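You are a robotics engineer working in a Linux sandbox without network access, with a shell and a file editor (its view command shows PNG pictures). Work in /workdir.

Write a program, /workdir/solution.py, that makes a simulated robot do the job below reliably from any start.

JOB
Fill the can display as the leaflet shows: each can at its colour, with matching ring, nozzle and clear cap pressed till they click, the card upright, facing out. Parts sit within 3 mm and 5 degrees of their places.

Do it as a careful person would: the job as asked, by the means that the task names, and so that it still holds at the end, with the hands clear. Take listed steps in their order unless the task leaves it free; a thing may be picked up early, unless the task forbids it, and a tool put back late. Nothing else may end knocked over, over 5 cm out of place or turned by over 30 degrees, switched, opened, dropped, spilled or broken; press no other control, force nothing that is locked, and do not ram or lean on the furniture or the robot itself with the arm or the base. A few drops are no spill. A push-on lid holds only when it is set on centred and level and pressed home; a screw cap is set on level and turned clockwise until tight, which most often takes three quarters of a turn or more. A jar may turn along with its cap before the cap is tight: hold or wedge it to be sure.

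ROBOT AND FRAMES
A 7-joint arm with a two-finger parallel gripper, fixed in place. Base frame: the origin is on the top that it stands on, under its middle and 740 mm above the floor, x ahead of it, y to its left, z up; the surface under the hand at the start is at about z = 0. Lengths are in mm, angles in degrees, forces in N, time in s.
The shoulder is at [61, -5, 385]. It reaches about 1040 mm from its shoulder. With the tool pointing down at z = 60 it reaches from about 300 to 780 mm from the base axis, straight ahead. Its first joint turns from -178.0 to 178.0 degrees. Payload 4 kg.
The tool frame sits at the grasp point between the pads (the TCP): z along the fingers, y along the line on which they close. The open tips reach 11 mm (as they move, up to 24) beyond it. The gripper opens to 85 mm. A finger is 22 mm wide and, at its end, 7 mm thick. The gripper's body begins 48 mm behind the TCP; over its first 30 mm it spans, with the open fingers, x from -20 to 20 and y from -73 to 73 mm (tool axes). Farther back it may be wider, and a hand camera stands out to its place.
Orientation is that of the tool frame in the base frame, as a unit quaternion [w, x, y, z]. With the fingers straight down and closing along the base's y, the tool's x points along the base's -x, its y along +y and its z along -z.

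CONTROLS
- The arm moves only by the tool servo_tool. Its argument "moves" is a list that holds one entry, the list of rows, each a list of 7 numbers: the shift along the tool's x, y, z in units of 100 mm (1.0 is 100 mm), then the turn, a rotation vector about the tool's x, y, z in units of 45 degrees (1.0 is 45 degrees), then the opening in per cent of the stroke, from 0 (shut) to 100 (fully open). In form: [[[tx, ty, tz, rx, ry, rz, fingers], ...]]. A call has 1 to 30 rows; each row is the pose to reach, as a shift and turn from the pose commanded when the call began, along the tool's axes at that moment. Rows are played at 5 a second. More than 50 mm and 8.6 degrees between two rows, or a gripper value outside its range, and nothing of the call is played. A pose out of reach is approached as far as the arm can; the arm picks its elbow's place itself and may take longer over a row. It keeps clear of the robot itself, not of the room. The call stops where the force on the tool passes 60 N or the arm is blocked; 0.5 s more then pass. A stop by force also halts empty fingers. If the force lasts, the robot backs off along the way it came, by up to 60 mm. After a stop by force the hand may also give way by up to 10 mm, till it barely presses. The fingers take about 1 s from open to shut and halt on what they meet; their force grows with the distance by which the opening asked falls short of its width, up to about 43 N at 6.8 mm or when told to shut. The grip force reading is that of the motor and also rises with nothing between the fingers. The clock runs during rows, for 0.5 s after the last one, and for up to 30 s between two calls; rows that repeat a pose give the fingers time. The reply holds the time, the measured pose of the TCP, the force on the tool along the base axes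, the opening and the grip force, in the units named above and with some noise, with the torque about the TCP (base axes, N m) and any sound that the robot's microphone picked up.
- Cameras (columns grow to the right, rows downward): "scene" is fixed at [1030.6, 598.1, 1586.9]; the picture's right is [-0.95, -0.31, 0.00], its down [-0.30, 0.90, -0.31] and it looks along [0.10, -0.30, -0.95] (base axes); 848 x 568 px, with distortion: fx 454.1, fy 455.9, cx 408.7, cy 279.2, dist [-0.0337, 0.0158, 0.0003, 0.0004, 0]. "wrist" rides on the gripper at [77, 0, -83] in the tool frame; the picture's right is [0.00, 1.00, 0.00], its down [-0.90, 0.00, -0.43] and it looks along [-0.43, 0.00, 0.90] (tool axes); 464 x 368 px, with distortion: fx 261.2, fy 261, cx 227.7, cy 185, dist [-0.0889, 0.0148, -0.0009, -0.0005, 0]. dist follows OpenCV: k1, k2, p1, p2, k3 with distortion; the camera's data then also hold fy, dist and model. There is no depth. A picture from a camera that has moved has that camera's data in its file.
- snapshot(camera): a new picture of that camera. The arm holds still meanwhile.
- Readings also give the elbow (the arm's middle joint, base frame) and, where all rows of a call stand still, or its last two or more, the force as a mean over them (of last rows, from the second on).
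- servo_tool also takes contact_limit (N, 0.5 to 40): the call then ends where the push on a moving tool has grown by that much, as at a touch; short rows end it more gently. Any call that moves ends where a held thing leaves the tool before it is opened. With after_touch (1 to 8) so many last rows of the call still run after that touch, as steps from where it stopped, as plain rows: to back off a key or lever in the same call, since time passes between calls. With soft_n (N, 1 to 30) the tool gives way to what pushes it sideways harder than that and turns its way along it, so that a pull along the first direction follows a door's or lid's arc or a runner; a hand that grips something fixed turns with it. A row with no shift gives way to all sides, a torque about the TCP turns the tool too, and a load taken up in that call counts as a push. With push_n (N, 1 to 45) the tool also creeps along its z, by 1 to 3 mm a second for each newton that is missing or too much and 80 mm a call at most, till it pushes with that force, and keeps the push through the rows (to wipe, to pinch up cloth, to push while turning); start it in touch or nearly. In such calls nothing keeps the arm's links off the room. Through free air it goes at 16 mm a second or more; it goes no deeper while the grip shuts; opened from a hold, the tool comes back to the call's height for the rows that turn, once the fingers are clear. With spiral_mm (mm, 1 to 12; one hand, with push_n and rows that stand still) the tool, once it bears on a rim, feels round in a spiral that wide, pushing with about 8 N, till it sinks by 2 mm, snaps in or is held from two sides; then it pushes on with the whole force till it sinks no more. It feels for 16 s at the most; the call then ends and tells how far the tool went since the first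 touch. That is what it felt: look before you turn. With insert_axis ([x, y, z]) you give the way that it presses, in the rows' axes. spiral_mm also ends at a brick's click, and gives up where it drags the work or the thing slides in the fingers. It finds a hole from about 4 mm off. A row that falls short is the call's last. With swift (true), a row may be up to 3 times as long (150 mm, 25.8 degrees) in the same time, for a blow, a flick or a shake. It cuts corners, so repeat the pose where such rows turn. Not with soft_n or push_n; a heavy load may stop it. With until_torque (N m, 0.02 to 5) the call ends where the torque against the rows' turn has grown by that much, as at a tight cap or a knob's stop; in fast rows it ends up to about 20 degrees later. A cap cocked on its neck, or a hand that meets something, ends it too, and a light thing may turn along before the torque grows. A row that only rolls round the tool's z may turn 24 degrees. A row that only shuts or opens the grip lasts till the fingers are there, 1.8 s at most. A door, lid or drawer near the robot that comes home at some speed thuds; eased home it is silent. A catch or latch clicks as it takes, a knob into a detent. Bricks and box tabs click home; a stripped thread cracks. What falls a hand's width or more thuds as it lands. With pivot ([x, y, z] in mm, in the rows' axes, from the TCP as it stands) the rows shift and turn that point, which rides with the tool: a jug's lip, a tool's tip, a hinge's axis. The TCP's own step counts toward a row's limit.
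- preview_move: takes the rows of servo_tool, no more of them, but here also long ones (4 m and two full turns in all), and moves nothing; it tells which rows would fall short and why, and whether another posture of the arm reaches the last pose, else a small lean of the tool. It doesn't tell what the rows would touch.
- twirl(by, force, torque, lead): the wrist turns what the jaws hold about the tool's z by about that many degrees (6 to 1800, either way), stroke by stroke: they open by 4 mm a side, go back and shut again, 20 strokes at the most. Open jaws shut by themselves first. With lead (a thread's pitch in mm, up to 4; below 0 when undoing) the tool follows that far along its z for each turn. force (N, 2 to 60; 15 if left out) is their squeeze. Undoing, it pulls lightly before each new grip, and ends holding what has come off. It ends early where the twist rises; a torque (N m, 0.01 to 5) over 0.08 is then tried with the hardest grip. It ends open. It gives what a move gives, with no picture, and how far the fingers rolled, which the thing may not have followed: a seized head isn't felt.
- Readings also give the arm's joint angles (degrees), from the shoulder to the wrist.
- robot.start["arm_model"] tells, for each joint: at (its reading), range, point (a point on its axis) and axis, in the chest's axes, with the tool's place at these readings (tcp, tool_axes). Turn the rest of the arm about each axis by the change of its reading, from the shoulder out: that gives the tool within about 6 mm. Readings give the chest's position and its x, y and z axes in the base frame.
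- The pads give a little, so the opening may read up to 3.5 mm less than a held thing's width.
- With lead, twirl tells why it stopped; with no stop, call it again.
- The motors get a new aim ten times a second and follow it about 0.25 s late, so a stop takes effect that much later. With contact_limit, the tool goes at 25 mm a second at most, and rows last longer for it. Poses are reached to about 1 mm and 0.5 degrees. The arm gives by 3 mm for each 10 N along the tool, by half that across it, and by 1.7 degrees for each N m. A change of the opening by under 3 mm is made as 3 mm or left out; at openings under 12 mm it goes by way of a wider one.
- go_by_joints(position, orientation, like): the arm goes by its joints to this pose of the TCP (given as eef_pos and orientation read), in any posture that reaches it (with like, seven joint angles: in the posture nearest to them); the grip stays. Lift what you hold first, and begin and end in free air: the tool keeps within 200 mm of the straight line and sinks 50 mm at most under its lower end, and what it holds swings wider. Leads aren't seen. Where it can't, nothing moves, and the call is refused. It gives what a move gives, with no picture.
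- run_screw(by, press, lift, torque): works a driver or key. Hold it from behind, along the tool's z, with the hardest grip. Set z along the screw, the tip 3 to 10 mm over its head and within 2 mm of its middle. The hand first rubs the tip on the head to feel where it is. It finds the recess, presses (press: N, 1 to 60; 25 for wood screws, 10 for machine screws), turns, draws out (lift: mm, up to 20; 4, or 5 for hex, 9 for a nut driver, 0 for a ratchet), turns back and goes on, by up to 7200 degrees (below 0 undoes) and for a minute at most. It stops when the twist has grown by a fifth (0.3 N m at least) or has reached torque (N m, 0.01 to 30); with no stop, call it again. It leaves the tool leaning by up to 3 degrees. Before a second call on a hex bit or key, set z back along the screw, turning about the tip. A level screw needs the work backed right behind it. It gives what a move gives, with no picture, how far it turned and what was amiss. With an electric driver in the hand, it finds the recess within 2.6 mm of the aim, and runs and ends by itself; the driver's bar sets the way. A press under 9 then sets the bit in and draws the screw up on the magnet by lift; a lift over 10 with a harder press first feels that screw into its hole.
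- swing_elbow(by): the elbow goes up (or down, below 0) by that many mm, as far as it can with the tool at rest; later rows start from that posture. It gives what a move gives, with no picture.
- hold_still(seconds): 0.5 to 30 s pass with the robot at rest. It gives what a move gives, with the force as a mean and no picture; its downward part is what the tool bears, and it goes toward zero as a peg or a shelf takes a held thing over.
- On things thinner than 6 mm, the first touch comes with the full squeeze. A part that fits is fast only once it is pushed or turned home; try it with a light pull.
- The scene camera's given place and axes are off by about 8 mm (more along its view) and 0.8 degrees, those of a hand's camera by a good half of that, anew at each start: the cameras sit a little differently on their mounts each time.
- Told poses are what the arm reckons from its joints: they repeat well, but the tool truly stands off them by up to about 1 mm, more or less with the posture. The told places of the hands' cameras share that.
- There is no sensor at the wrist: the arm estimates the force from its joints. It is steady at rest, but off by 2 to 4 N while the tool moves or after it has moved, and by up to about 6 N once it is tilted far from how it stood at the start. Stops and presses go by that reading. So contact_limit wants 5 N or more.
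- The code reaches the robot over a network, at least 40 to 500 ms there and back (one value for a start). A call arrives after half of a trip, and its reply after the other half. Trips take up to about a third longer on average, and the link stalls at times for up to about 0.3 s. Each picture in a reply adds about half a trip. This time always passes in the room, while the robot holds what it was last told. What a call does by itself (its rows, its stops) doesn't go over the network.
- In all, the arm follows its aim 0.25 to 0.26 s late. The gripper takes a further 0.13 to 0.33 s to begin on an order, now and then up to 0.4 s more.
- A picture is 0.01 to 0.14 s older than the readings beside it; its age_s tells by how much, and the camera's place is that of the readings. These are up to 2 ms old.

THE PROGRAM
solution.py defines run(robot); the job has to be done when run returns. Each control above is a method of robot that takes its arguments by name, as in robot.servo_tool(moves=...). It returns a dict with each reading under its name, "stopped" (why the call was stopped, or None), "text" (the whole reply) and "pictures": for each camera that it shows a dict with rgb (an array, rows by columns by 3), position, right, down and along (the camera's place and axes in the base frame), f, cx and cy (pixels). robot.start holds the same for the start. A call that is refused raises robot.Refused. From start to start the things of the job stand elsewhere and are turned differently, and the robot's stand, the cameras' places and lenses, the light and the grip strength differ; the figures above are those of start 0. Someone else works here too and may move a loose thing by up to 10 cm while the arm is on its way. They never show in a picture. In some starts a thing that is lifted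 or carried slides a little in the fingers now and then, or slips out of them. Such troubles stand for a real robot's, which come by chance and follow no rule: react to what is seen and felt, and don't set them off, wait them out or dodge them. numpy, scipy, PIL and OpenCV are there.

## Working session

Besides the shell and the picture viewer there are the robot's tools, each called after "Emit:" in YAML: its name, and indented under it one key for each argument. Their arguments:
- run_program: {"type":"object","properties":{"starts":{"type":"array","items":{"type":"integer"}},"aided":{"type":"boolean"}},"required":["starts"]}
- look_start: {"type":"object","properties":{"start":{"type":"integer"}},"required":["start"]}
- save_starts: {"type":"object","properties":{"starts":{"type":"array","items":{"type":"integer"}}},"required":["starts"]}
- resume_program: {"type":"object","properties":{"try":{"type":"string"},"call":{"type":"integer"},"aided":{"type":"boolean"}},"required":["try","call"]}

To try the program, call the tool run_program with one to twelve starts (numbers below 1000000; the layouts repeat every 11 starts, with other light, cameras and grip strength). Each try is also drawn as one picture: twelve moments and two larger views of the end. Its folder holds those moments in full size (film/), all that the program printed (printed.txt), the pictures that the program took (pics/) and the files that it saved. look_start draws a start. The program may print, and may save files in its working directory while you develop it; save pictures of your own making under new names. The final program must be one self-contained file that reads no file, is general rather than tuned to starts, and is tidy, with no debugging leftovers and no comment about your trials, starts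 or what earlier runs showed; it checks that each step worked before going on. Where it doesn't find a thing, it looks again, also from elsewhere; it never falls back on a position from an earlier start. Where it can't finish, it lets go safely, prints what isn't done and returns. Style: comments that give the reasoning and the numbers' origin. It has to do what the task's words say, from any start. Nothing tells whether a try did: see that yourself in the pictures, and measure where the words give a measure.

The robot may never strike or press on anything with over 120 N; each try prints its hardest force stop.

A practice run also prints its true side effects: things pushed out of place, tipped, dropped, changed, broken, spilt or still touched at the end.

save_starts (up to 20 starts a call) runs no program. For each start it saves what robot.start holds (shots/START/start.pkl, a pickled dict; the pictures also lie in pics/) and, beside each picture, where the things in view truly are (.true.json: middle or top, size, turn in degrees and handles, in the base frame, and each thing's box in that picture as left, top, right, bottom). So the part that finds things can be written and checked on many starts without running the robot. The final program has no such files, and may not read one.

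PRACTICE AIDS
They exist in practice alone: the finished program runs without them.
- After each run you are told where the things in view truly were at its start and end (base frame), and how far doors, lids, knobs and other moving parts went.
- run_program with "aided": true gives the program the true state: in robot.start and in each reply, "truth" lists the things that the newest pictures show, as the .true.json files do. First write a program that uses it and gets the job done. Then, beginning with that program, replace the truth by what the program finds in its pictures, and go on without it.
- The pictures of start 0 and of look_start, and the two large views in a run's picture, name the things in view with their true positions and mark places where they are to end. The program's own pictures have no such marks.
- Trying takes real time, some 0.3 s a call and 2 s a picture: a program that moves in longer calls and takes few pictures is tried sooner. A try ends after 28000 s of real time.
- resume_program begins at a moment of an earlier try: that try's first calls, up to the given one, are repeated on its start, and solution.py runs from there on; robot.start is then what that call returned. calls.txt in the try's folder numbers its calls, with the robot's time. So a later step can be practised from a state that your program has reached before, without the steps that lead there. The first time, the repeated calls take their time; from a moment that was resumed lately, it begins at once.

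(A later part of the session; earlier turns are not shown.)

```bash
cd /workdir/my; cat src/a_geometry.py src/c_armmodel.py src/f_arm.py
```

```text
"""Fill the can display: cans, rings, nozzles, caps and last the card, in the leaflet's order.

Everything is found with the wrist camera, by laying the outlines of known shapes over its
pictures. Lengths are in mm, angles in degrees, forces in N; poses are 4x4 matrices in the base
frame, and most functions take whole stacks of them at once.
"""
import copy
import itertools

import cv2
import numpy as np
from numpy.linalg import inv, norm
from scipy.spatial.transform import Rotation

X, Y, Z = np.eye(3)
HEADINGS = np.arange(0, 360, 15)
RANDOM = np.random.default_rng(0)


class Trouble(Exception):
    """A step did not work out, but may be tried again; the message says which."""


class Halt(Exception):
    """It is not safe, or of no use, to go on."""


# ---------------------------------------------------------------------------------- geometry

def pose(place=(0, 0, 0), axes=np.eye(3)):
    place, axes = np.asarray(place, float), np.asarray(axes, float)
    T = np.zeros(np.broadcast_shapes(place.shape[:-1], axes.shape[:-2]) + (4, 4))
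    T[..., :3, :3], T[..., :3, 3], T[..., 3, 3] = axes, place, 1
    return T


def spin(vector):
    """The rotation matrix of a rotation vector."""
    vector = np.asarray(vector, float)
    axes = Rotation.from_rotvec(vector.reshape(-1, 3), degrees=True).as_matrix()
    return axes.reshape(vector.shape[:-1] + (3, 3))


def about(axis, angle):
    return spin(np.multiply.outer(angle, axis))


def turn_between(A, B):
    """The rotation vector from pose A to pose B, in A's axes."""
    return Rotation.from_matrix(A[:3, :3].T @ B[:3, :3]).as_rotvec(degrees=True)


def downward(heading, lean=0):
    """Tool axes with the fingers down and the camera looking towards the heading. The lean
    swings the fingers that way too, about the line on which they close."""
    return about(Z, heading) @ about(-Y, lean) @ np.diag([-1., 1, -1])


def apply(T, points):
    return points @ np.swapaxes(T[..., :3, :3], -1, -2) + T[..., None, :3, 3]


def shifted(T, by):
    return pose(T[..., :3, 3] + by, T[..., :3, :3])


def angle_from_up(direction):
    return np.degrees(np.arccos(np.clip(direction[..., 2], -1, 1)))


def heading_of(T):
    """The direction of a pose's x axis, seen from above."""
    return np.degrees(np.arctan2(T[1, 0], T[0, 0]))


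def grid(*values):
    """All combinations of the given values, as one flat array for each of them."""
    return [a.ravel() for a in np.meshgrid(*values, indexing='ij')]


def climb(score, spread, x, rounds, tries):
    """Maximise a score of stacked vectors by the cross-entropy method: try a random cloud round x,
    move to its best sixth and take that sixth's shape for the next cloud."""
    shape = np.diag(spread)
    for _ in range(rounds):
        steps = RANDOM.standard_normal((tries, len(x))) @ shape
        steps[0] = 0
        best = steps[np.argsort(-score(x + steps))[:tries // 6]]
        x = x + best.mean(0)
        shape = np.linalg.qr(np.vstack([best * .85 / len(best) ** .5, shape * .4]), mode='r')
    return x


# ------------------------------------------------------------------------- the arm as a model
# Links and ranges are those of robot.start['arm_model'], set out for the arm standing straight up.

SHOULDER = np.array([60, 0, 384.8])
UPPER_ARM, FOREARM, WRIST_TO_TCP = 420.8, 314.4, 309.5
JOINT_AXES = (Z, Y, -Z, Y, -Z, Y, -Z)
# The first two joints keep the arm in front, since the robot's mast stands behind the shoulder.
JOINT_LOW = np.array([-97, -8, -170, 8, -168, -112, -168])
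JOINT_HIGH = np.array([97, 122, 170, 141, 168, 112, 168])
CAMERA = pose([77, 0, -83.7], about(-Y, 25.5) @ about(Z, 90))
# The plate that carries the arm, the foot under it and the arm's first link, as the wrist camera shows them.
ROBOT = [Thing('plate', pose([15, 47, 68]), (214, 340, 37)), Thing('foot', pose(), (224, 224, 68)),
         Thing('column', pose([60, 0, 0]), (96, 96, 440))]


def forward(joints):
    """The tool's pose, and the places of the elbow and the wrist."""
    axes, chain = np.eye(3), []
    for i, axis in enumerate(JOINT_AXES):
        axes = axes @ about(axis, joints[..., i])
        chain.append(axes[..., 2])
    elbow = SHOULDER + UPPER_ARM * chain[1]
    wrist = elbow + FOREARM * chain[3]
    return pose(wrist + WRIST_TO_TCP * chain[5], axes @ about(Z, 180)), elbow, wrist


def postures(T):
    """The two sets of joint angles (the wrist bent either way) that reach a pose with the elbow
    straight up, or NaN. They stand along the last axis but one."""
    x, y, z = np.moveaxis(T[..., :3, 3] - WRIST_TO_TCP * T[..., :3, 2] - SHOULDER, -1, 0)
    cosine = (x * x + y * y + z * z - UPPER_ARM ** 2 - FOREARM ** 2) / (2 * UPPER_ARM * FOREARM)
    bend = np.arccos(np.clip(cosine, -1, 1))
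    pitch = np.arctan2(np.hypot(x, y), z) - np.arctan2(np.sin(bend), UPPER_ARM / FOREARM + np.cos(bend))
    swing, pitch, bend = np.degrees([np.arctan2(y, x), pitch, bend])
    rest = about(-Y, pitch + bend) @ about(-Z, swing) @ T[..., :3, :3] @ about(Z, 180)
    twist = -np.degrees(np.arctan2(rest[..., 1, 2], rest[..., 0, 2]))
    roll = -np.degrees(np.arctan2(rest[..., 2, 1], -rest[..., 2, 0]))
    one = np.stack([swing, pitch, 0 * x, bend, twist, angle_from_up(rest[..., 2]), roll], -1)
    both = np.stack([one, one * [1, 1, 1, 1, 1, -1, 1] + [0, 0, 0, 0, 180, 0, 180]], -2)
    both = (both + 180) % 360 - 180
    both[((both < JOINT_LOW) | (both > JOINT_HIGH)).any(-1)] = np.nan
    return both


def strain(joints):
    """A cost for postures near a joint's end or a singularity, where straight moves and the force
    estimate go wrong. About 1 is worth avoiding; unreachable is infinite."""
    to_end = np.minimum(joints - JOINT_LOW, JOINT_HIGH - joints)
    cost = (np.maximum(1 - to_end / [20, 12, 20, 16, 40, 15, 40], 0) ** 2).sum(-1) * 2
    cost += np.maximum(1 - abs(joints[..., 5]) / 20, 0) + abs(joints[..., [4, 6]]).sum(-1) / 600
    return np.nan_to_num(cost, nan=np.inf, posinf=np.inf)


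def easiest(T):
    """The least strained posture for each pose, and its strain."""
    both = postures(T)
    cost = strain(both)
    return np.take_along_axis(both, cost.argmin(-1)[..., None, None], -2)[..., 0, :], cost.min(-1)


def knuckle(opening):
    """The y and z of a finger's inner joint: it rides on a 57.5 mm link from (13.2, -77.5) and lies
    7.5 mm outside the pad. The fingertip is 44.5 mm further along z."""
    y = opening / 2 + 7.5
    return y, (57.5 ** 2 - (y - 13.2) ** 2) ** .5 - 77.5


def fingertip(opening):
    return knuckle(opening)[1] + 44.5


def hand_balls(opening, pads=True):
    """The hand as balls (x, y, z, radius) in the tool frame."""
    y, z = knuckle(opening)
    swing = np.arctan2(z + 77.5, y - 13.2) - np.radians(55)
    elbow = np.array([30.6, -83.5]) + 31.7 * np.array([np.cos(swing), np.sin(swing)])
    joint = np.array([y + 18, z - 6.5])
    finger = [(x, *p, 8) for p in np.linspace(joint, elbow, 5) for x in (-5.5, 5.5)]
    finger += [(x, *p, 6) for p in np.linspace([y, z], [13.2, -77.5], 3)[:2] for x in (-13.5, 0, 13.5)]
    finger += [(x, y + 8, z + 2, 8) for x in (-5.5, 5.5)]
    if pads:
        finger += [(x, y - 7.5 + r, z + dz, r) for r, dz in ((3.5, 41), (4, 33), (5.5, 24), (6.5, 14))
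                   for x in (r - 11, 0, 11 - r)]
    finger = np.array(finger)
    body = [(0, -22, -72, 22), (0, 22, -72, 22), (0, 0, -72, 24), (0, -48, -85, 16), (0, 48, -85, 16),
            (0, 0, -100, 40), (0, 0, -130, 42), (0, 0, -165, 47), (0, 0, -210, 47), (0, 0, -260, 50),
            (-38, 0, -102, 26), (82, 0, -101, 22), (58, 0, -115, 20),        # plug and camera
            (56, -26, -153, 28), (56, 26, -153, 28)]                         # the arm's own camera bar
    return np.vstack([finger, finger * [1, -1, 1, 1], body])


# ------------------------------------------------------------------------------------ moving

STROKE = 85
TOUCH = 7           # the force estimate is off by up to 4 N in motion, so a touch must be firmer than that
BERTH = 45          # the room that the arm leaves round things on its way


class Dropped(Trouble):
    """The part is no longer between the fingers."""


class Arm:
    """Moves the robot, clear of all that the scene holds. T is the tool's measured pose and aim the
    commanded one; the load is the part in the fingers, and grip its pose in the tool frame."""

    def __init__(self, robot, scene):
        self.robot, self.scene = robot, scene
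        self.load = self.grip = None
        self.asked = 100
        self.clicks = 0
        self.unknown_below = 290        # until they are found, things may reach as high as the leaflet
        self.note(robot.start)

    def note(self, reply, aim=None):
        w, *xyz = reply['orientation']
        self.T = pose(reply['eef_pos'], Rotation.from_quat([*xyz, w]).as_matrix())
        self.aim = self.T if aim is None or reply.get('stopped') else aim
        self.joints, self.opening = np.array(reply['joint angles']), reply['opening']
        self.force = np.array(reply.get('mean force', reply['force']))
        self.clicks += any(sound in str(reply.get('heard')) for sound in ('snap', 'click'))
        # The pads give by up to 3.5 mm.
        if self.load and self.opening < max(self.load.width - 4, self.load.width * .4):
            part, self.load = self.load, None
            part.last_seen, part.last_pose = self.T[:3, 3] * [1, 1, 0], self.T @ self.grip
            raise Dropped(f'the {part.name} slipped out of the fingers')
        return reply.get('stopped')

    def look(self):
        view = View(self.scene.camera, self.robot.snapshot(camera='wrist')['pictures']['wrist'], self.opening)
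        if self.load:
            held = copy.copy(self.load)
            held.T = view.tool @ self.grip
            view.held = [held]
        return view

    # -- room

    def clearance(self, joints, opening=None, loaded=True, ignore=(), floor=0):
        """The least gap between the arm, in each of these postures, and anything else."""
        balls = hand_balls(self.opening if opening is None else opening)
        if loaded and self.load:
            balls = np.vstack([balls, np.c_[apply(self.grip, self.load.balls()[:, :3]), self.load.balls()[:, 3]]])
        tools, elbows, wrists = forward(joints)
        forearm = np.stack([wrists + (elbows - wrists) * k for k in (0, .25, .5)], 1)
        centres = np.concatenate([apply(tools, balls[:, :3]), forearm], 1)
        radii = np.r_[balls[:, 3], [52] * 3]
        below = [centres[..., 2] - max(floor, self.unknown_below)] + [b.distance(centres) for b in self.scene.boards]
        gaps = np.min(below, 0) - radii
        # The height of a surface is known far better than the place of a thing.
        gaps = np.minimum(gaps * 8, gaps + 14)
        if self.scene.table is not None:
            gaps = np.minimum(gaps, self.scene.inside_room(centres) - radii)
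        low, high = centres.min((0, 1)), centres.max((0, 1))
        for thing in self.scene.obstacles(ignore):
            if norm(thing.centre - thing.centre.clip(low, high)) < norm(thing.size) + 52 + BERTH:
                gaps = np.minimum(gaps, thing.distance(centres) - radii)
        return gaps.min(1)

    def raised(self, joints):
        """The posture itself and higher ones like it, drawn in where the arm is too short."""
        T = forward(joints)[0]
        inward = (SHOULDER - T[:3, 3]) * [1, 1, 0]
        result = [joints]
        for rise in (50, 120, 200, 300):
            options = postures(shifted(T, rise * Z + np.outer([0, .08, .16, .25, -.2, -.5], inward)))
            for pair in options:
                change = np.nan_to_num(abs(pair - joints).max(1), nan=np.inf)
                if change.min() < 100:
                    result.append(pair[change.argmin()])
                    break
        return result

    def route(self, goal):
        """The shortest chain of straight joint moves that keeps its berth, less near its two ends."""
        ends = np.array([self.joints, goal])
        end_places, end_gaps = forward(ends)[0][:, :3, 3], self.clearance(ends)
        nodes = self.raised(self.joints), self.raised(goal)
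        checked = {}

        def lack(a, b):
            key = a.tobytes(), b.tobytes()
            if key not in checked:
                path = np.linspace(a, b, int(abs(b - a).max() / 2.5) + 2)
                away = norm(forward(path)[0][:, None, :3, 3] - end_places, axis=-1)
                wanted = np.minimum((end_gaps * .8 + away * .2).min(1), BERTH)
                gaps = self.clearance(path)
                checked[key] = np.inf if gaps.min() < min(5, end_gaps.min() - 2) else (wanted - gaps).max()
            return checked[key]

        # With the upper arm upright and the forearm level, the hand is above everything.
        hubs = ends.copy()
        hubs[:, 1:4] = 5, 0, 85
        chains = [[self.joints] + [a] * (i > 0) + list(hubs[via]) + [b] * (j > 0) + [goal]
                  for (i, a), (j, b) in itertools.product(*map(enumerate, nodes)) for via in ([], [0], [1], [0, 1])]
        chains.sort(key=lambda chain: (abs(np.diff(chain, axis=0)).max(1) + 25).sum())
        best, least = None, np.inf
        for chain in chains:
            worst = max(lack(a, b) for a, b in zip(chain, chain[1:]))
            if worst < least:
                best, least = chain, worst
            if least <= 0:
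                break
        if best is None:
            raise Trouble('no clear way for the arm')
        return best

    # -- moves

    def travel(self, goal):
        """Go to a posture, round whatever is in the way."""
        chain = self.route(goal)
        for a, b in zip(chain, chain[1:]):
            self.swing(a, b)

    def swing(self, start, end):
        """Make a straight joint move. go_by_joints refuses one whose arc is too wide or too deep, or takes
        a way of its own, so such a move is halved. The servo, which picks the elbow's place itself, stands
        in for short moves only."""
        poses = forward(np.linspace(start, end, 9))[0]
        places, (*xyz, w) = poses[:, :3, 3], Rotation.from_matrix(poses[-1, :3, :3]).as_quat().tolist()
        arc = places - np.linspace(places[0], places[-1], 9)
        halve = norm(arc, axis=1).max() > 100 or places[:, 2].min() < places[[0, -1], 2].min() - 30
        try:
            stopped = halve or self.note(self.robot.go_by_joints(
                position=places[-1].tolist(), orientation=[w, *xyz], like=end.tolist()), poses[-1])
        except self.robot.Refused:
            halve = abs(end - start).max() > 20
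            stopped = halve or self.follow(poses[1:])
        if halve:
            self.swing(start, (start + end) / 2)
            self.swing((start + end) / 2, end)
        elif norm(self.force) > 20 or 'force' in str(stopped) or 'blocked' in str(stopped):
            raise Halt('the arm ran into something')
        elif stopped or norm(self.T[:3, 3] - places[-1]) > 25:
            raise Trouble('the arm did not get through')

    def play(self, poses, **options):
        rows = [[*(inv(self.aim) @ T)[:3, 3] / 100, *turn_between(self.aim, T) / 45, self.asked] for T in poses]
        return self.note(self.robot.servo_tool(moves=[np.array(rows).tolist()], **options), poses[-1])

    def follow(self, corners, step=40, rest=1, **options):
        """Go along straight lines through poses, and rest there for some rows as the motors catch up."""
        poses = []
        for a, b in zip([self.aim, *corners], corners):
            shift, turn = b[:3, 3] - a[:3, 3], turn_between(a, b)
            count = int(max(norm(shift) / step, norm(turn) / 7)) + 1
            poses += [pose(a[:3, 3] + shift * k, a[:3, :3] @ spin(turn * k)) for k in np.arange(1, count + 1) / count]
        while len(poses) + rest > 30:
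            stopped = self.play(poses[:20], **options)
            if stopped:
                return stopped
            poses = poses[20:]
        return self.play(poses + poses[-1:] * rest, **options)

    def reach(self, T):
        """Go straight to a pose. Each new aim is missed by up to 0.5 mm along each axis, at random,
        so only a larger miss is worth correcting."""
        start, rest = self.aim, self.force
        for _ in range(3):
            stopped = self.follow([T], step=25, rest=2)
            if abs(self.T - T)[:3, 3].max() < 1 and norm(turn_between(self.T, T)) < 1:
                return
            self.aim = self.T
            if stopped or norm(self.force - rest) > TOUCH + 2:
                self.follow([start], step=25)
                raise Trouble('the hand met something on its way')
        if norm((self.T - T)[:3, 3]) > 4:
            raise Trouble('the hand fell short of its place')

    def rise(self, by):
        self.follow([shifted(self.aim, by * Z)], step=25)

    def feel(self, T):
        """Move slowly to a pose, and tell whether something was touched on the way."""
        start = self.aim
        touched = bool(self.follow([T], step=4, rest=2, contact_limit=TOUCH))
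        if touched:
            # The aim stays on the line, as far along as the tool got.
            way = (T - start)[:3, 3]
            self.aim = pose(start[:3, 3] + way * (way @ (self.T - start)[:3, 3]) / (way @ way), T[:3, :3])
        return touched

    def press(self, force):
        """Push straight down till a click or that force, then take the load off. Tell if it clicked."""
        clicks = self.clicks
        self.play([self.aim] * 3)
        start, rest = self.aim, self.force[2]
        while self.clicks == clicks and self.force[2] - rest < force and self.aim[2, 3] > start[2, 3] - 30:
            # The arm gives 1 mm for 1.7 N, and partly sideways, which would drag the light holder along.
            sideways = (.7 * (start - self.T)[:2, 3]).clip(-1, 1)
            if self.play([shifted(self.aim, [*sideways, -2.5])] * 3):
                break
        self.play([shifted(start, (self.T - start)[2, 3] * Z)] * 3)
        return self.clicks > clicks

    def fingers(self, opening):
        self.asked = min(100 * opening / STROKE, 100)
        self.play([self.aim] * 2)

    def take(self, part):
        """Shut the fingers on a part where the scene has it."""
        self.fingers(0)
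        if not max(part.width - 4, part.width * .4) < self.opening < part.width + 3:
            self.fingers(part.width + 2 * PLAY)
            raise Trouble(f'the fingers did not close on the {part.name}')
        self.load, self.grip = part, squared(inv(self.T) @ part.T, part)
        part.T, part.sunk = None, 0

    def release(self, play=6):
        part, self.load = self.load, None
        part.T = part.last_pose = self.T @ self.grip
        self.fingers(part.width + 2 * play)


def squared(grip, part):
    """A part's pose in the tool frame, as flat pads leave it: in the middle and square to them."""
    pitch = np.degrees(np.arctan2(grip[0, 2], grip[2, 2]))
    facing = 180 * (not part.round and grip[1, 1] < 0)
    return pose(grip[:3, 3] * [1, 0, 1], about(Y, pitch) @ about(Z, facing))
```

```bash
cd /workdir/my; cat src/g_plan.py; cat build.py; cat mode.txt
```

```text
# ------------------------------------------------------------------------- choosing hand poses

PLAY = 8            # between each open finger and a part: several times the error of a fit


def crowding(gap):
    """The cost of passing a thing by this gap."""
    return np.where(gap > 2.5, 3 * np.maximum(1 - gap / 20, 0) ** 2, np.inf)


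def firmness(part, grip):
    """How much of the part's wall the pads (22 by 37 mm) bear on, as a share of what is needed."""
    x, _, z = np.moveaxis(apply(grip, np.outer(np.linspace(*part.wall, 60), Z)), -1, 0)
    tip = fingertip(part.width)
    borne = (part.wall[1] - part.wall[0]) * ((abs(x) < 10.5) & (z < tip) & (z > tip - 37)).mean(-1)
    return np.minimum(borne / part.bearing, 1)


def unfitness(part, grip):
    """The cost of bringing a part home in a grip. A push would twist it out of a scant one, and a deep
    grip of the card brings the hand too near the caps."""
    firm = firmness(part, grip)
    return 15 * np.maximum(.85 - firm, 0) * part.snaps + 30 * (firm > .6) * (not part.round)


def grips(part):
    """The ways to hold a part, as its poses in the tool frame, and what each costs. The hand may
    lean about the line of closing, and the pads may bear nearer their tips or corners."""
    hold, lean, depth, side = grid(part.holds, np.arange(-180, 180, 10), [-1, .5, 2, 4, 6.5, 10, 15], [0, -3, 3, -6, 6])
    axes = downward(0, lean)
    offset = np.stack([side, 0 * side, depth - fingertip(part.width)], -1)
    held = inv(pose(np.outer(hold, Z) + (axes @ offset[..., None])[..., 0], axes))
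    firm, body = firmness(part, held), hand_balls(part.width)[-15:]
    fits = (firm > .35) & ((part.distance(body[:, :3], held) - body[:, 3]).min(1) > 5)
    held, cost = held[fits], (3 * (1 - firm) + .03 * abs(side) + .3 * (hold != part.holds[0]))[fits]
    if part.round:
        return held, cost
    return np.vstack([held, held @ pose(axes=about(Z, 180))]), np.tile(cost, 2)


def upright_grip(card, grip):
    """The card held by the middle of its upper edge, facing the same way as in this grip."""
    tool = pose((card.height + fingertip(card.width) - 14) * Z, downward(180 * (grip[1, 1] < 0)))
    return inv(tool)


class Planner:
    """Chooses where the hand should stand to look at, take or put a thing."""

    def __init__(self, arm):
        self.arm, self.scene = arm, arm.scene
        # Where a part may be brought, each with the cost of the further handling that it leaves.
        self.goals = [(self.seat_poses, 0), (self.standing_poses, 4), (self.lying_poses, 12), (self.upturned_poses, 24)]

    def vantage(self, place, distance, earlier, subject, side):
        """A posture from which the camera sees a place, or several at once: from another side than in the
        earlier views, or from the side asked for."""
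        places = np.reshape(place, (-1, 1, 1, 3))
        place = places.mean((0, 1, 2))
        heading, pitch, scale = grid(HEADINGS, [12, 25, 38, 50], [1, 1.25, 1.6])
        axes = downward(heading, pitch - 18)
        # The place is to show a little above the picture's middle, clear of the fingers.
        sight = axes @ about(-Y, 18) @ Z
        eyes = place - sight * (distance * scale)[:, None]
        joints, cost = easiest(pose(eyes - axes @ CAMERA[:3, 3], axes))
        cost = cost / 2 + 2 * (scale - 1) + abs(pitch - 30) / 40 + abs(joints - self.arm.joints).max(1) / 120
        cost += 8 * sight @ side
        for view in earlier:
            other = (place - view.T[:3, 3]) / norm(place - view.T[:3, 3])
            cost += 4 * np.maximum(1 - norm(sight - other, axis=1) / .7, 0)
        if len(subject) == 1:
            cost += [3 * (not subject[0].shows_from(eye)) for eye in eyes]
        rays = places + (eyes[:, None] - places) * np.linspace(.1, 1, 19)[:, None]
        for thing in self.scene.known(subject):
            cost += .3 * np.clip(12 - thing.distance(rays).min((0, 2)), 0, 15)
        usable = np.flatnonzero(np.isfinite(cost))
        if len(usable):
            cost[usable] += crowding((self.arm.clearance(joints[usable]) - 20) / 2)
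        if not np.isfinite(cost).any():
            raise Trouble('no place to look from')
        return joints[np.nanargmin(cost)]

    def rough_costs(self, part, T, tools):
        """What hand poses at a part in pose T cost by their lean and by the arm's posture alone. The
        fingertips' corners must stay above the part's lowest point."""
        lean, sideways = angle_from_up(-tools[..., :3, 2]), abs(tools[..., 2, 1])
        corners = tools[..., 2, 3] + fingertip(part.width) * tools[..., 2, 2] - 10 * abs(tools[..., 2, 0])
        cost = np.full(lean.shape, np.inf)
        usable = (lean < 66) & (sideways < .4) & (corners > apply(T, part.skin())[:, 2].min())
        if usable.any():
            cost[usable] = easiest(tools[usable])[1] + (lean[usable] / 40) ** 2 + 3 * sideways[usable]
        return cost

    def path_costs(self, paths, opening, **surroundings):
        """What each of these series of hand poses costs in strain and crowding, and its postures."""
        both = postures(paths)
        strains = strain(both).max(1)
        joints = both[np.arange(len(both)), :, strains.argmin(1)]
        cost = strains.min(1) / 2 + abs(np.diff(joints, axis=1)).max((1, 2)) / 60
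        usable = np.isfinite(cost)
        cost[~usable] = np.inf
        if usable.any():
            gaps = self.arm.clearance(joints[usable].reshape(-1, 7), opening, False, **surroundings)
            cost[usable] += crowding(gaps.reshape(usable.sum(), -1).min(1))
        return cost, joints

    def best_pose(self, part, tools, rough, rise, play, **surroundings):
        """Of these hand poses at a part, the cheapest that can also be come to from straight above."""
        tools, rough = tools[np.argsort(rough)[:48]], np.sort(rough)[:48]
        column = shifted(tools[:, None], np.outer([0, 12, 30, rise / 2, rise], Z))
        cost, joints = self.path_costs(column, part.width + 2 * play, **surroundings)
        cost += rough
        usable = np.flatnonzero(np.isfinite(cost))
        if not len(usable):
            return np.inf, None, None
        cost[usable] += crowding(self.arm.clearance(joints[usable, 0], part.width, False, **surroundings)) / 2
        return cost.min(), tools[cost.argmin()], joints[cost.argmin(), -1]

    def surroundings(self, part, T):
        """What counts as being in the way of the hand at a part in pose T. On a can the fingers come
        close to what is under the part, and need only stay above the part's underside."""
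        under = [p for p in self.scene.parts if p.seated and norm((p.centre - T[:3, 3])[:2]) < 25 and T[2, 3] > 90]
        return dict(ignore=[part] + under, floor=T[2, 3] if under else 0)

    def take_poses(self, part):
        """The part's frame turned every way that makes no difference, beginning with its y level."""
        if not part.round:
            return part.T[None]
        up = part.T[2, :3]
        return part.T @ pose(axes=about(Z, HEADINGS + np.degrees(np.arctan2(up[1], up[0]))))

    def seat_poses(self, part):
        """The poses in which the part is home. The card may lean out a little in its slot, which takes
        the hand away from the caps."""
        turns = about(Z, HEADINGS) if part.round else about(X, [0, 4])
        return self.scene.home(part) @ pose(part.short * Z, turns)

    def from_front(self, places):
        return norm(places - apply(self.scene.holder.T, -130 * Y[None]), axis=1)

    def spare_places(self, part, radius):
        """A few free, flat spots within easy reach, well apart, and their bearings from the arm."""
        places = chart_points(0, step=20).reshape(-1, 3)
        places[:, 2] = self.scene.floor(places)
        room = np.min([t.distance(places + 15 * Z) for t in self.scene.obstacles([part])]
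                      + [self.scene.inside_table(places)], 0)
        footprint = cylindrical(radius + 30, np.radians(HEADINGS), 0)
        flat = (self.scene.floor(places[:, None] + footprint) == places[:, 2:]).all(1)
        x, y, _ = (places - SHOULDER).T
        merit = np.minimum(room, 150) - np.maximum(abs(np.hypot(x, y) - 520) - 80, 0)
        # The card has only a scant grip for the rest of its way, so that should be short.
        merit -= (.03 if part.round else .6) * self.from_front(places)
        merit -= 2000 * (~flat | (room < radius + 25) | (x < 130))
        chosen = []
        while len(chosen) < 3 and merit.max() > -1000:
            chosen.append(merit.argmax())
            merit[norm(places - places[chosen[-1]], axis=1) < 130] = -np.inf
        if not chosen:
            raise Trouble(f'there is no free spot for the {part.name}')
        return places[chosen, None], np.degrees(np.arctan2(y, x))[chosen, None]

    def standing_poses(self, part):
        """The card stands in the arm's own plane, where the hand rights itself by the wrist's bend alone."""
        places, bearings = self.spare_places(part, min(part.size[0] / 2, 40))
        return on_surface(places, bearings + (HEADINGS if part.round else [0, 180])).reshape(-1, 4, 4)

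    def lying_poses(self, part):
        """The ways to lay a part down from which it can be stood up."""
        places, bearings = self.spare_places(part, part.height / 2)
        poses = on_surface(places + part.width / 2 * Z, bearings + HEADINGS[::3]).reshape(-1, 4, 4)
        poses, trial, costs = poses @ pose(-part.height / 2 * X, about(Y, 90)), copy.copy(part), []
        for trial.T in poses:
            costs.append(self.take(trial, self.goals[part.snaps:2])[0])
        poses = poses[np.array(costs) <= min(costs) + 4]
        return np.vstack([poses, poses @ pose(axes=about(Z, 180))])

    def upturned_poses(self, part):
        """Still upside down, but with room round it for turning it over."""
        return turned_over(self.standing_poses(part), part) @ pose((2 * part.pivot - part.height) * Z)

    def put(self, part, goal, poses, grip):
        """Cost, hand pose and posture above it for bringing a part in this grip to one of a goal's poses."""
        tools = poses @ inv(grip)
        rough = self.rough_costs(part, poses[0], tools)
        if goal == self.seat_poses:
            rough += unfitness(part, grip)
        elif not part.round:
            rough += self.put(part, self.seat_poses, self.seat_poses(part), upright_grip(part, grip))[0]
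            rough += self.from_front(poses[:, :3, 3]) / 100
        return self.best_pose(part, tools, rough, part.entry + HOVER, 6, **self.surroundings(part, poses[0]))

    def bring(self, part, grip, may_insert):
        """Whether a part in this grip is best brought straight home, the hand pose for putting it,
        and the posture above that."""
        best = np.inf, False, None, None
        for goal, extra in self.goals[not may_insert:2 + 2 * part.round]:
            if extra < best[0]:
                cost, tool, above = self.put(part, goal, goal(part), grip)
                if cost + extra < best[0]:
                    best = cost + extra, goal == self.seat_poses, tool, above
        if best[2] is not None:
            return best[1:]
        # It sits too badly in the fingers for any of these, so it is just lowered till something touches.
        places, bearings = self.spare_places(part, part.height / 2)
        depth = max(apply(grip, part.skin())[:, 2].max(), fingertip(part.width))
        tools = pose(places + depth * Z, downward(bearings + HEADINGS)).reshape(-1, 4, 4)
        joints, cost = easiest(shifted(tools, HOVER * Z))
        return False, tools[cost.argmin()], joints[cost.argmin()]

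    def take(self, part, goals=None):
        """The cost, the hand pose at which to take a part, and the posture above it: chosen together
        with the pose for putting it, since the grip is the same for both."""
        held, weakness = grips(part)
        tools = self.take_poses(part) @ inv(held)[:, None]
        rough = self.rough_costs(part, part.T, tools)
        for tool in part.shunned:
            rough += 3 * (abs(tools[..., :3, :3] - tool[:3, :3]).max((-1, -2)) < .45)
        usable = np.flatnonzero(np.isfinite(rough.min(1)))
        best = np.inf, None, None
        for goal, extra in goals or self.goals[part.needs_standing:2 + 2 * part.round]:
            if extra >= best[0] or not len(usable):
                break
            poses = goal(part)
            turned = self.rough_costs(part, poses[0], poses @ inv(held[usable])[:, None]).min(1)
            turned += unfitness(part, held[usable]) * (goal == self.seat_poses)
            bounds = extra + weakness[usable] + rough[usable].min(1) + turned
            for bound, i in sorted(zip(bounds, usable))[:100]:
                if bound >= best[0]:
                    break
                rise = max(part.top - tools[i, rough[i].argmin(), 2, 3] + 45, 50)
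                cost, tool, joints = self.best_pose(part, tools[i], rough[i], rise,
                                                    PLAY, **self.surroundings(part, part.T))
                cost += extra + weakness[i]
                if cost < best[0]:
                    cost += self.put(part, goal, poses, held[i])[0]
                if cost < best[0]:
                    best = cost, tool, joints
        return best

    def flat_room(self, places):
        """The gap between low places and the things on the table, or its edge."""
        scene = self.scene
        gaps = [thing.distance(places * [1, 1, 0] + 15 * Z) for thing in scene.obstacles(scene.parts)]
        return np.min(gaps + [scene.inside_table(places)], 0)

    def slide(self, goals, costs):
        """Which of these poses of the flat card, each with its own cost, it is best slid to, and the first
        straight leg of the way: one corner will do to get round the holder or a board."""
        card = self.scene.card
        ends = apply(goals, card.pivot * Z[None])
        rims = (apply(goals, rectangle(0, 32.5, 110, 65, 0, (4, 2))[:, [0, 2, 1]]) - ends)[:, None]
        corners = np.vstack([card.centre, chart_points(0, card.centre[:2], (400, 400), 50).reshape(-1, 3)])
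        corners = corners[np.r_[True, np.isfinite(easiest(pose(corners[1:] + 30 * Z, downward(0)))[1])]]

        def leg(*stops):
            # 1 for each 100 mm, and far more for running into a board's side or a thing, or off the table.
            a, b = np.broadcast_arrays(*stops, ends)[:2]
            middles = np.linspace(a, b, 16)
            way = middles[..., None, :] + rims
            climbs = (np.diff(self.scene.floor(way), axis=0) > 0).any(-1) & (self.scene.floor(middles[:-1]) == 0)
            gaps = self.flat_room(way).min(-1)
            hits = np.maximum(np.clip(gaps[:1] - 1, -12, 3) - gaps, 0).max(0)
            return norm((b - a)[..., :2], axis=-1) / 100 + 3 * climbs.sum(0) + 5 * hits

        total = costs[:, None] + leg(card.centre, corners) + leg(corners, ends) + np.arange(len(corners)).clip(0, 1)
        if not total.min() < 60:
            raise Trouble('the fallen card is hemmed in')
        best, corner = np.unravel_index(total.argmin(), total.shape)
        return best, ((corners[corner] if corner else ends[best, 0]) - card.centre) * [1, 1, 0]

    def tipping_place(self):
        """The best pose for the flat card with its lower edge against the holder, and the next leg of its way
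        to just short of that."""
        scene, card, holder = self.scene, self.scene.card, self.scene.holder
        # The holder's sides, anticlockwise from its blue end: only at these places do the cans leave room for the hand.
        sides = np.array([pose(axes=about(Z, 90 * i)) @ pose([holder.size[i % 2] / 2, along, 2])
                          for i, alongs in enumerate([[-25], [], [25], range(-105, 106, 35)]) for along in alongs])
        places = holder.T @ sides @ pose(axes=about(Y, 90) @ about(Z, 90 * np.sign(card.T[2, 1])))
        # The card, and the fingertips beyond it, need bare table. Off the holder's middle, a push would turn it.
        needed = apply(places, np.vstack([rectangle(0, 42, 116, 68, 0, (4, 2)),
                                          rectangle(0, 95, 70, 36, 0, (3, 1))])[:, [0, 2, 1]])
        costs = 8. * ((scene.floor(needed) > 0) | (self.flat_room(needed) < 0)).sum(1)
        costs += abs(sides[:, :2, 3]).min(1) / 100 + 2 * (places[:, :3, 0] @ card.T[:3, 0] < .95)
        tips = apply(places, np.outer([100, 42, 15], Z)) + np.outer([35, 35, 78], Z)
        axes = downward([[heading_of(place) + side] for place in places for side in (90, -90)])
        costs += self.path_costs(pose(tips.repeat(2, 0), axes), 50, ignore=[card])[0].reshape(-1, 2).min(1)
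        best, way = self.slide(places @ pose(8 * Z), costs)
        return places[best], way

    def turning_way(self, place):
        """The next leg of the flat card's way to where it has level room to be turned, not far from a place."""
        card = self.scene.card
        shifts = chart_points(0, (0, 0), (300, 300), 15).reshape(-1, 3)
        yards = (card.centre + shifts)[:, None] + cylindrical(68, np.radians(HEADINGS), 0)
        costs = 8 * ((np.ptp(self.scene.floor(yards), axis=1) > 0) + 5 * (self.flat_room(yards).min(1) < 0))
        costs = costs + norm(card.centre + shifts - place[:3, 3], axis=1) / 200 + shifts.any(1)
        near = np.argsort(costs + norm(shifts, axis=1) / 100)[:90:3]
        return self.slide(shifted(card.T, shifts[near]), costs[near])[1]
import glob,sys
fs=sorted(glob.glob('/workdir/my/src/[a-y]_*.py')); s=''.join(open(f).read() for f in fs)
open('/workdir/my/sol.py','w').write(s)
HOOKS=[("                    found.append((present ** 2 * score, part.T, nearest))\n","                self.report_candidate(part, place, score, present, visible)\n"),
("        self.leaflet.T = results[merits.argmax()]\n","        self.report_merit(merits)\n"),
("        scores = score(np.array(poses), 1)\n","        self.report_grip(poses, scores[None], view)\n")]
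if len(sys.argv)>1:
    if sys.argv[1]!='final':
        for a,b in HOOKS:
            assert s.count(a)==1,a
            s=s.replace(a,a+b)
        s+='\n\n'+''.join(open(f'/workdir/my/src/z_{n}.py').read() for n in sys.argv[1:])
    open('/workdir/solution.py','w').write(s)
full
```

```bash
cd /workdir/my; awk 'length>120' src/[a-h]*.py; cp -r src src_041; python build.py debug; python -c "import ast;ast.parse(open('/workdir/solution.py').read())"; df -h /workdir | tail -1
```

```text
/dev/vda        252G  6.3G   75G   8% /
```

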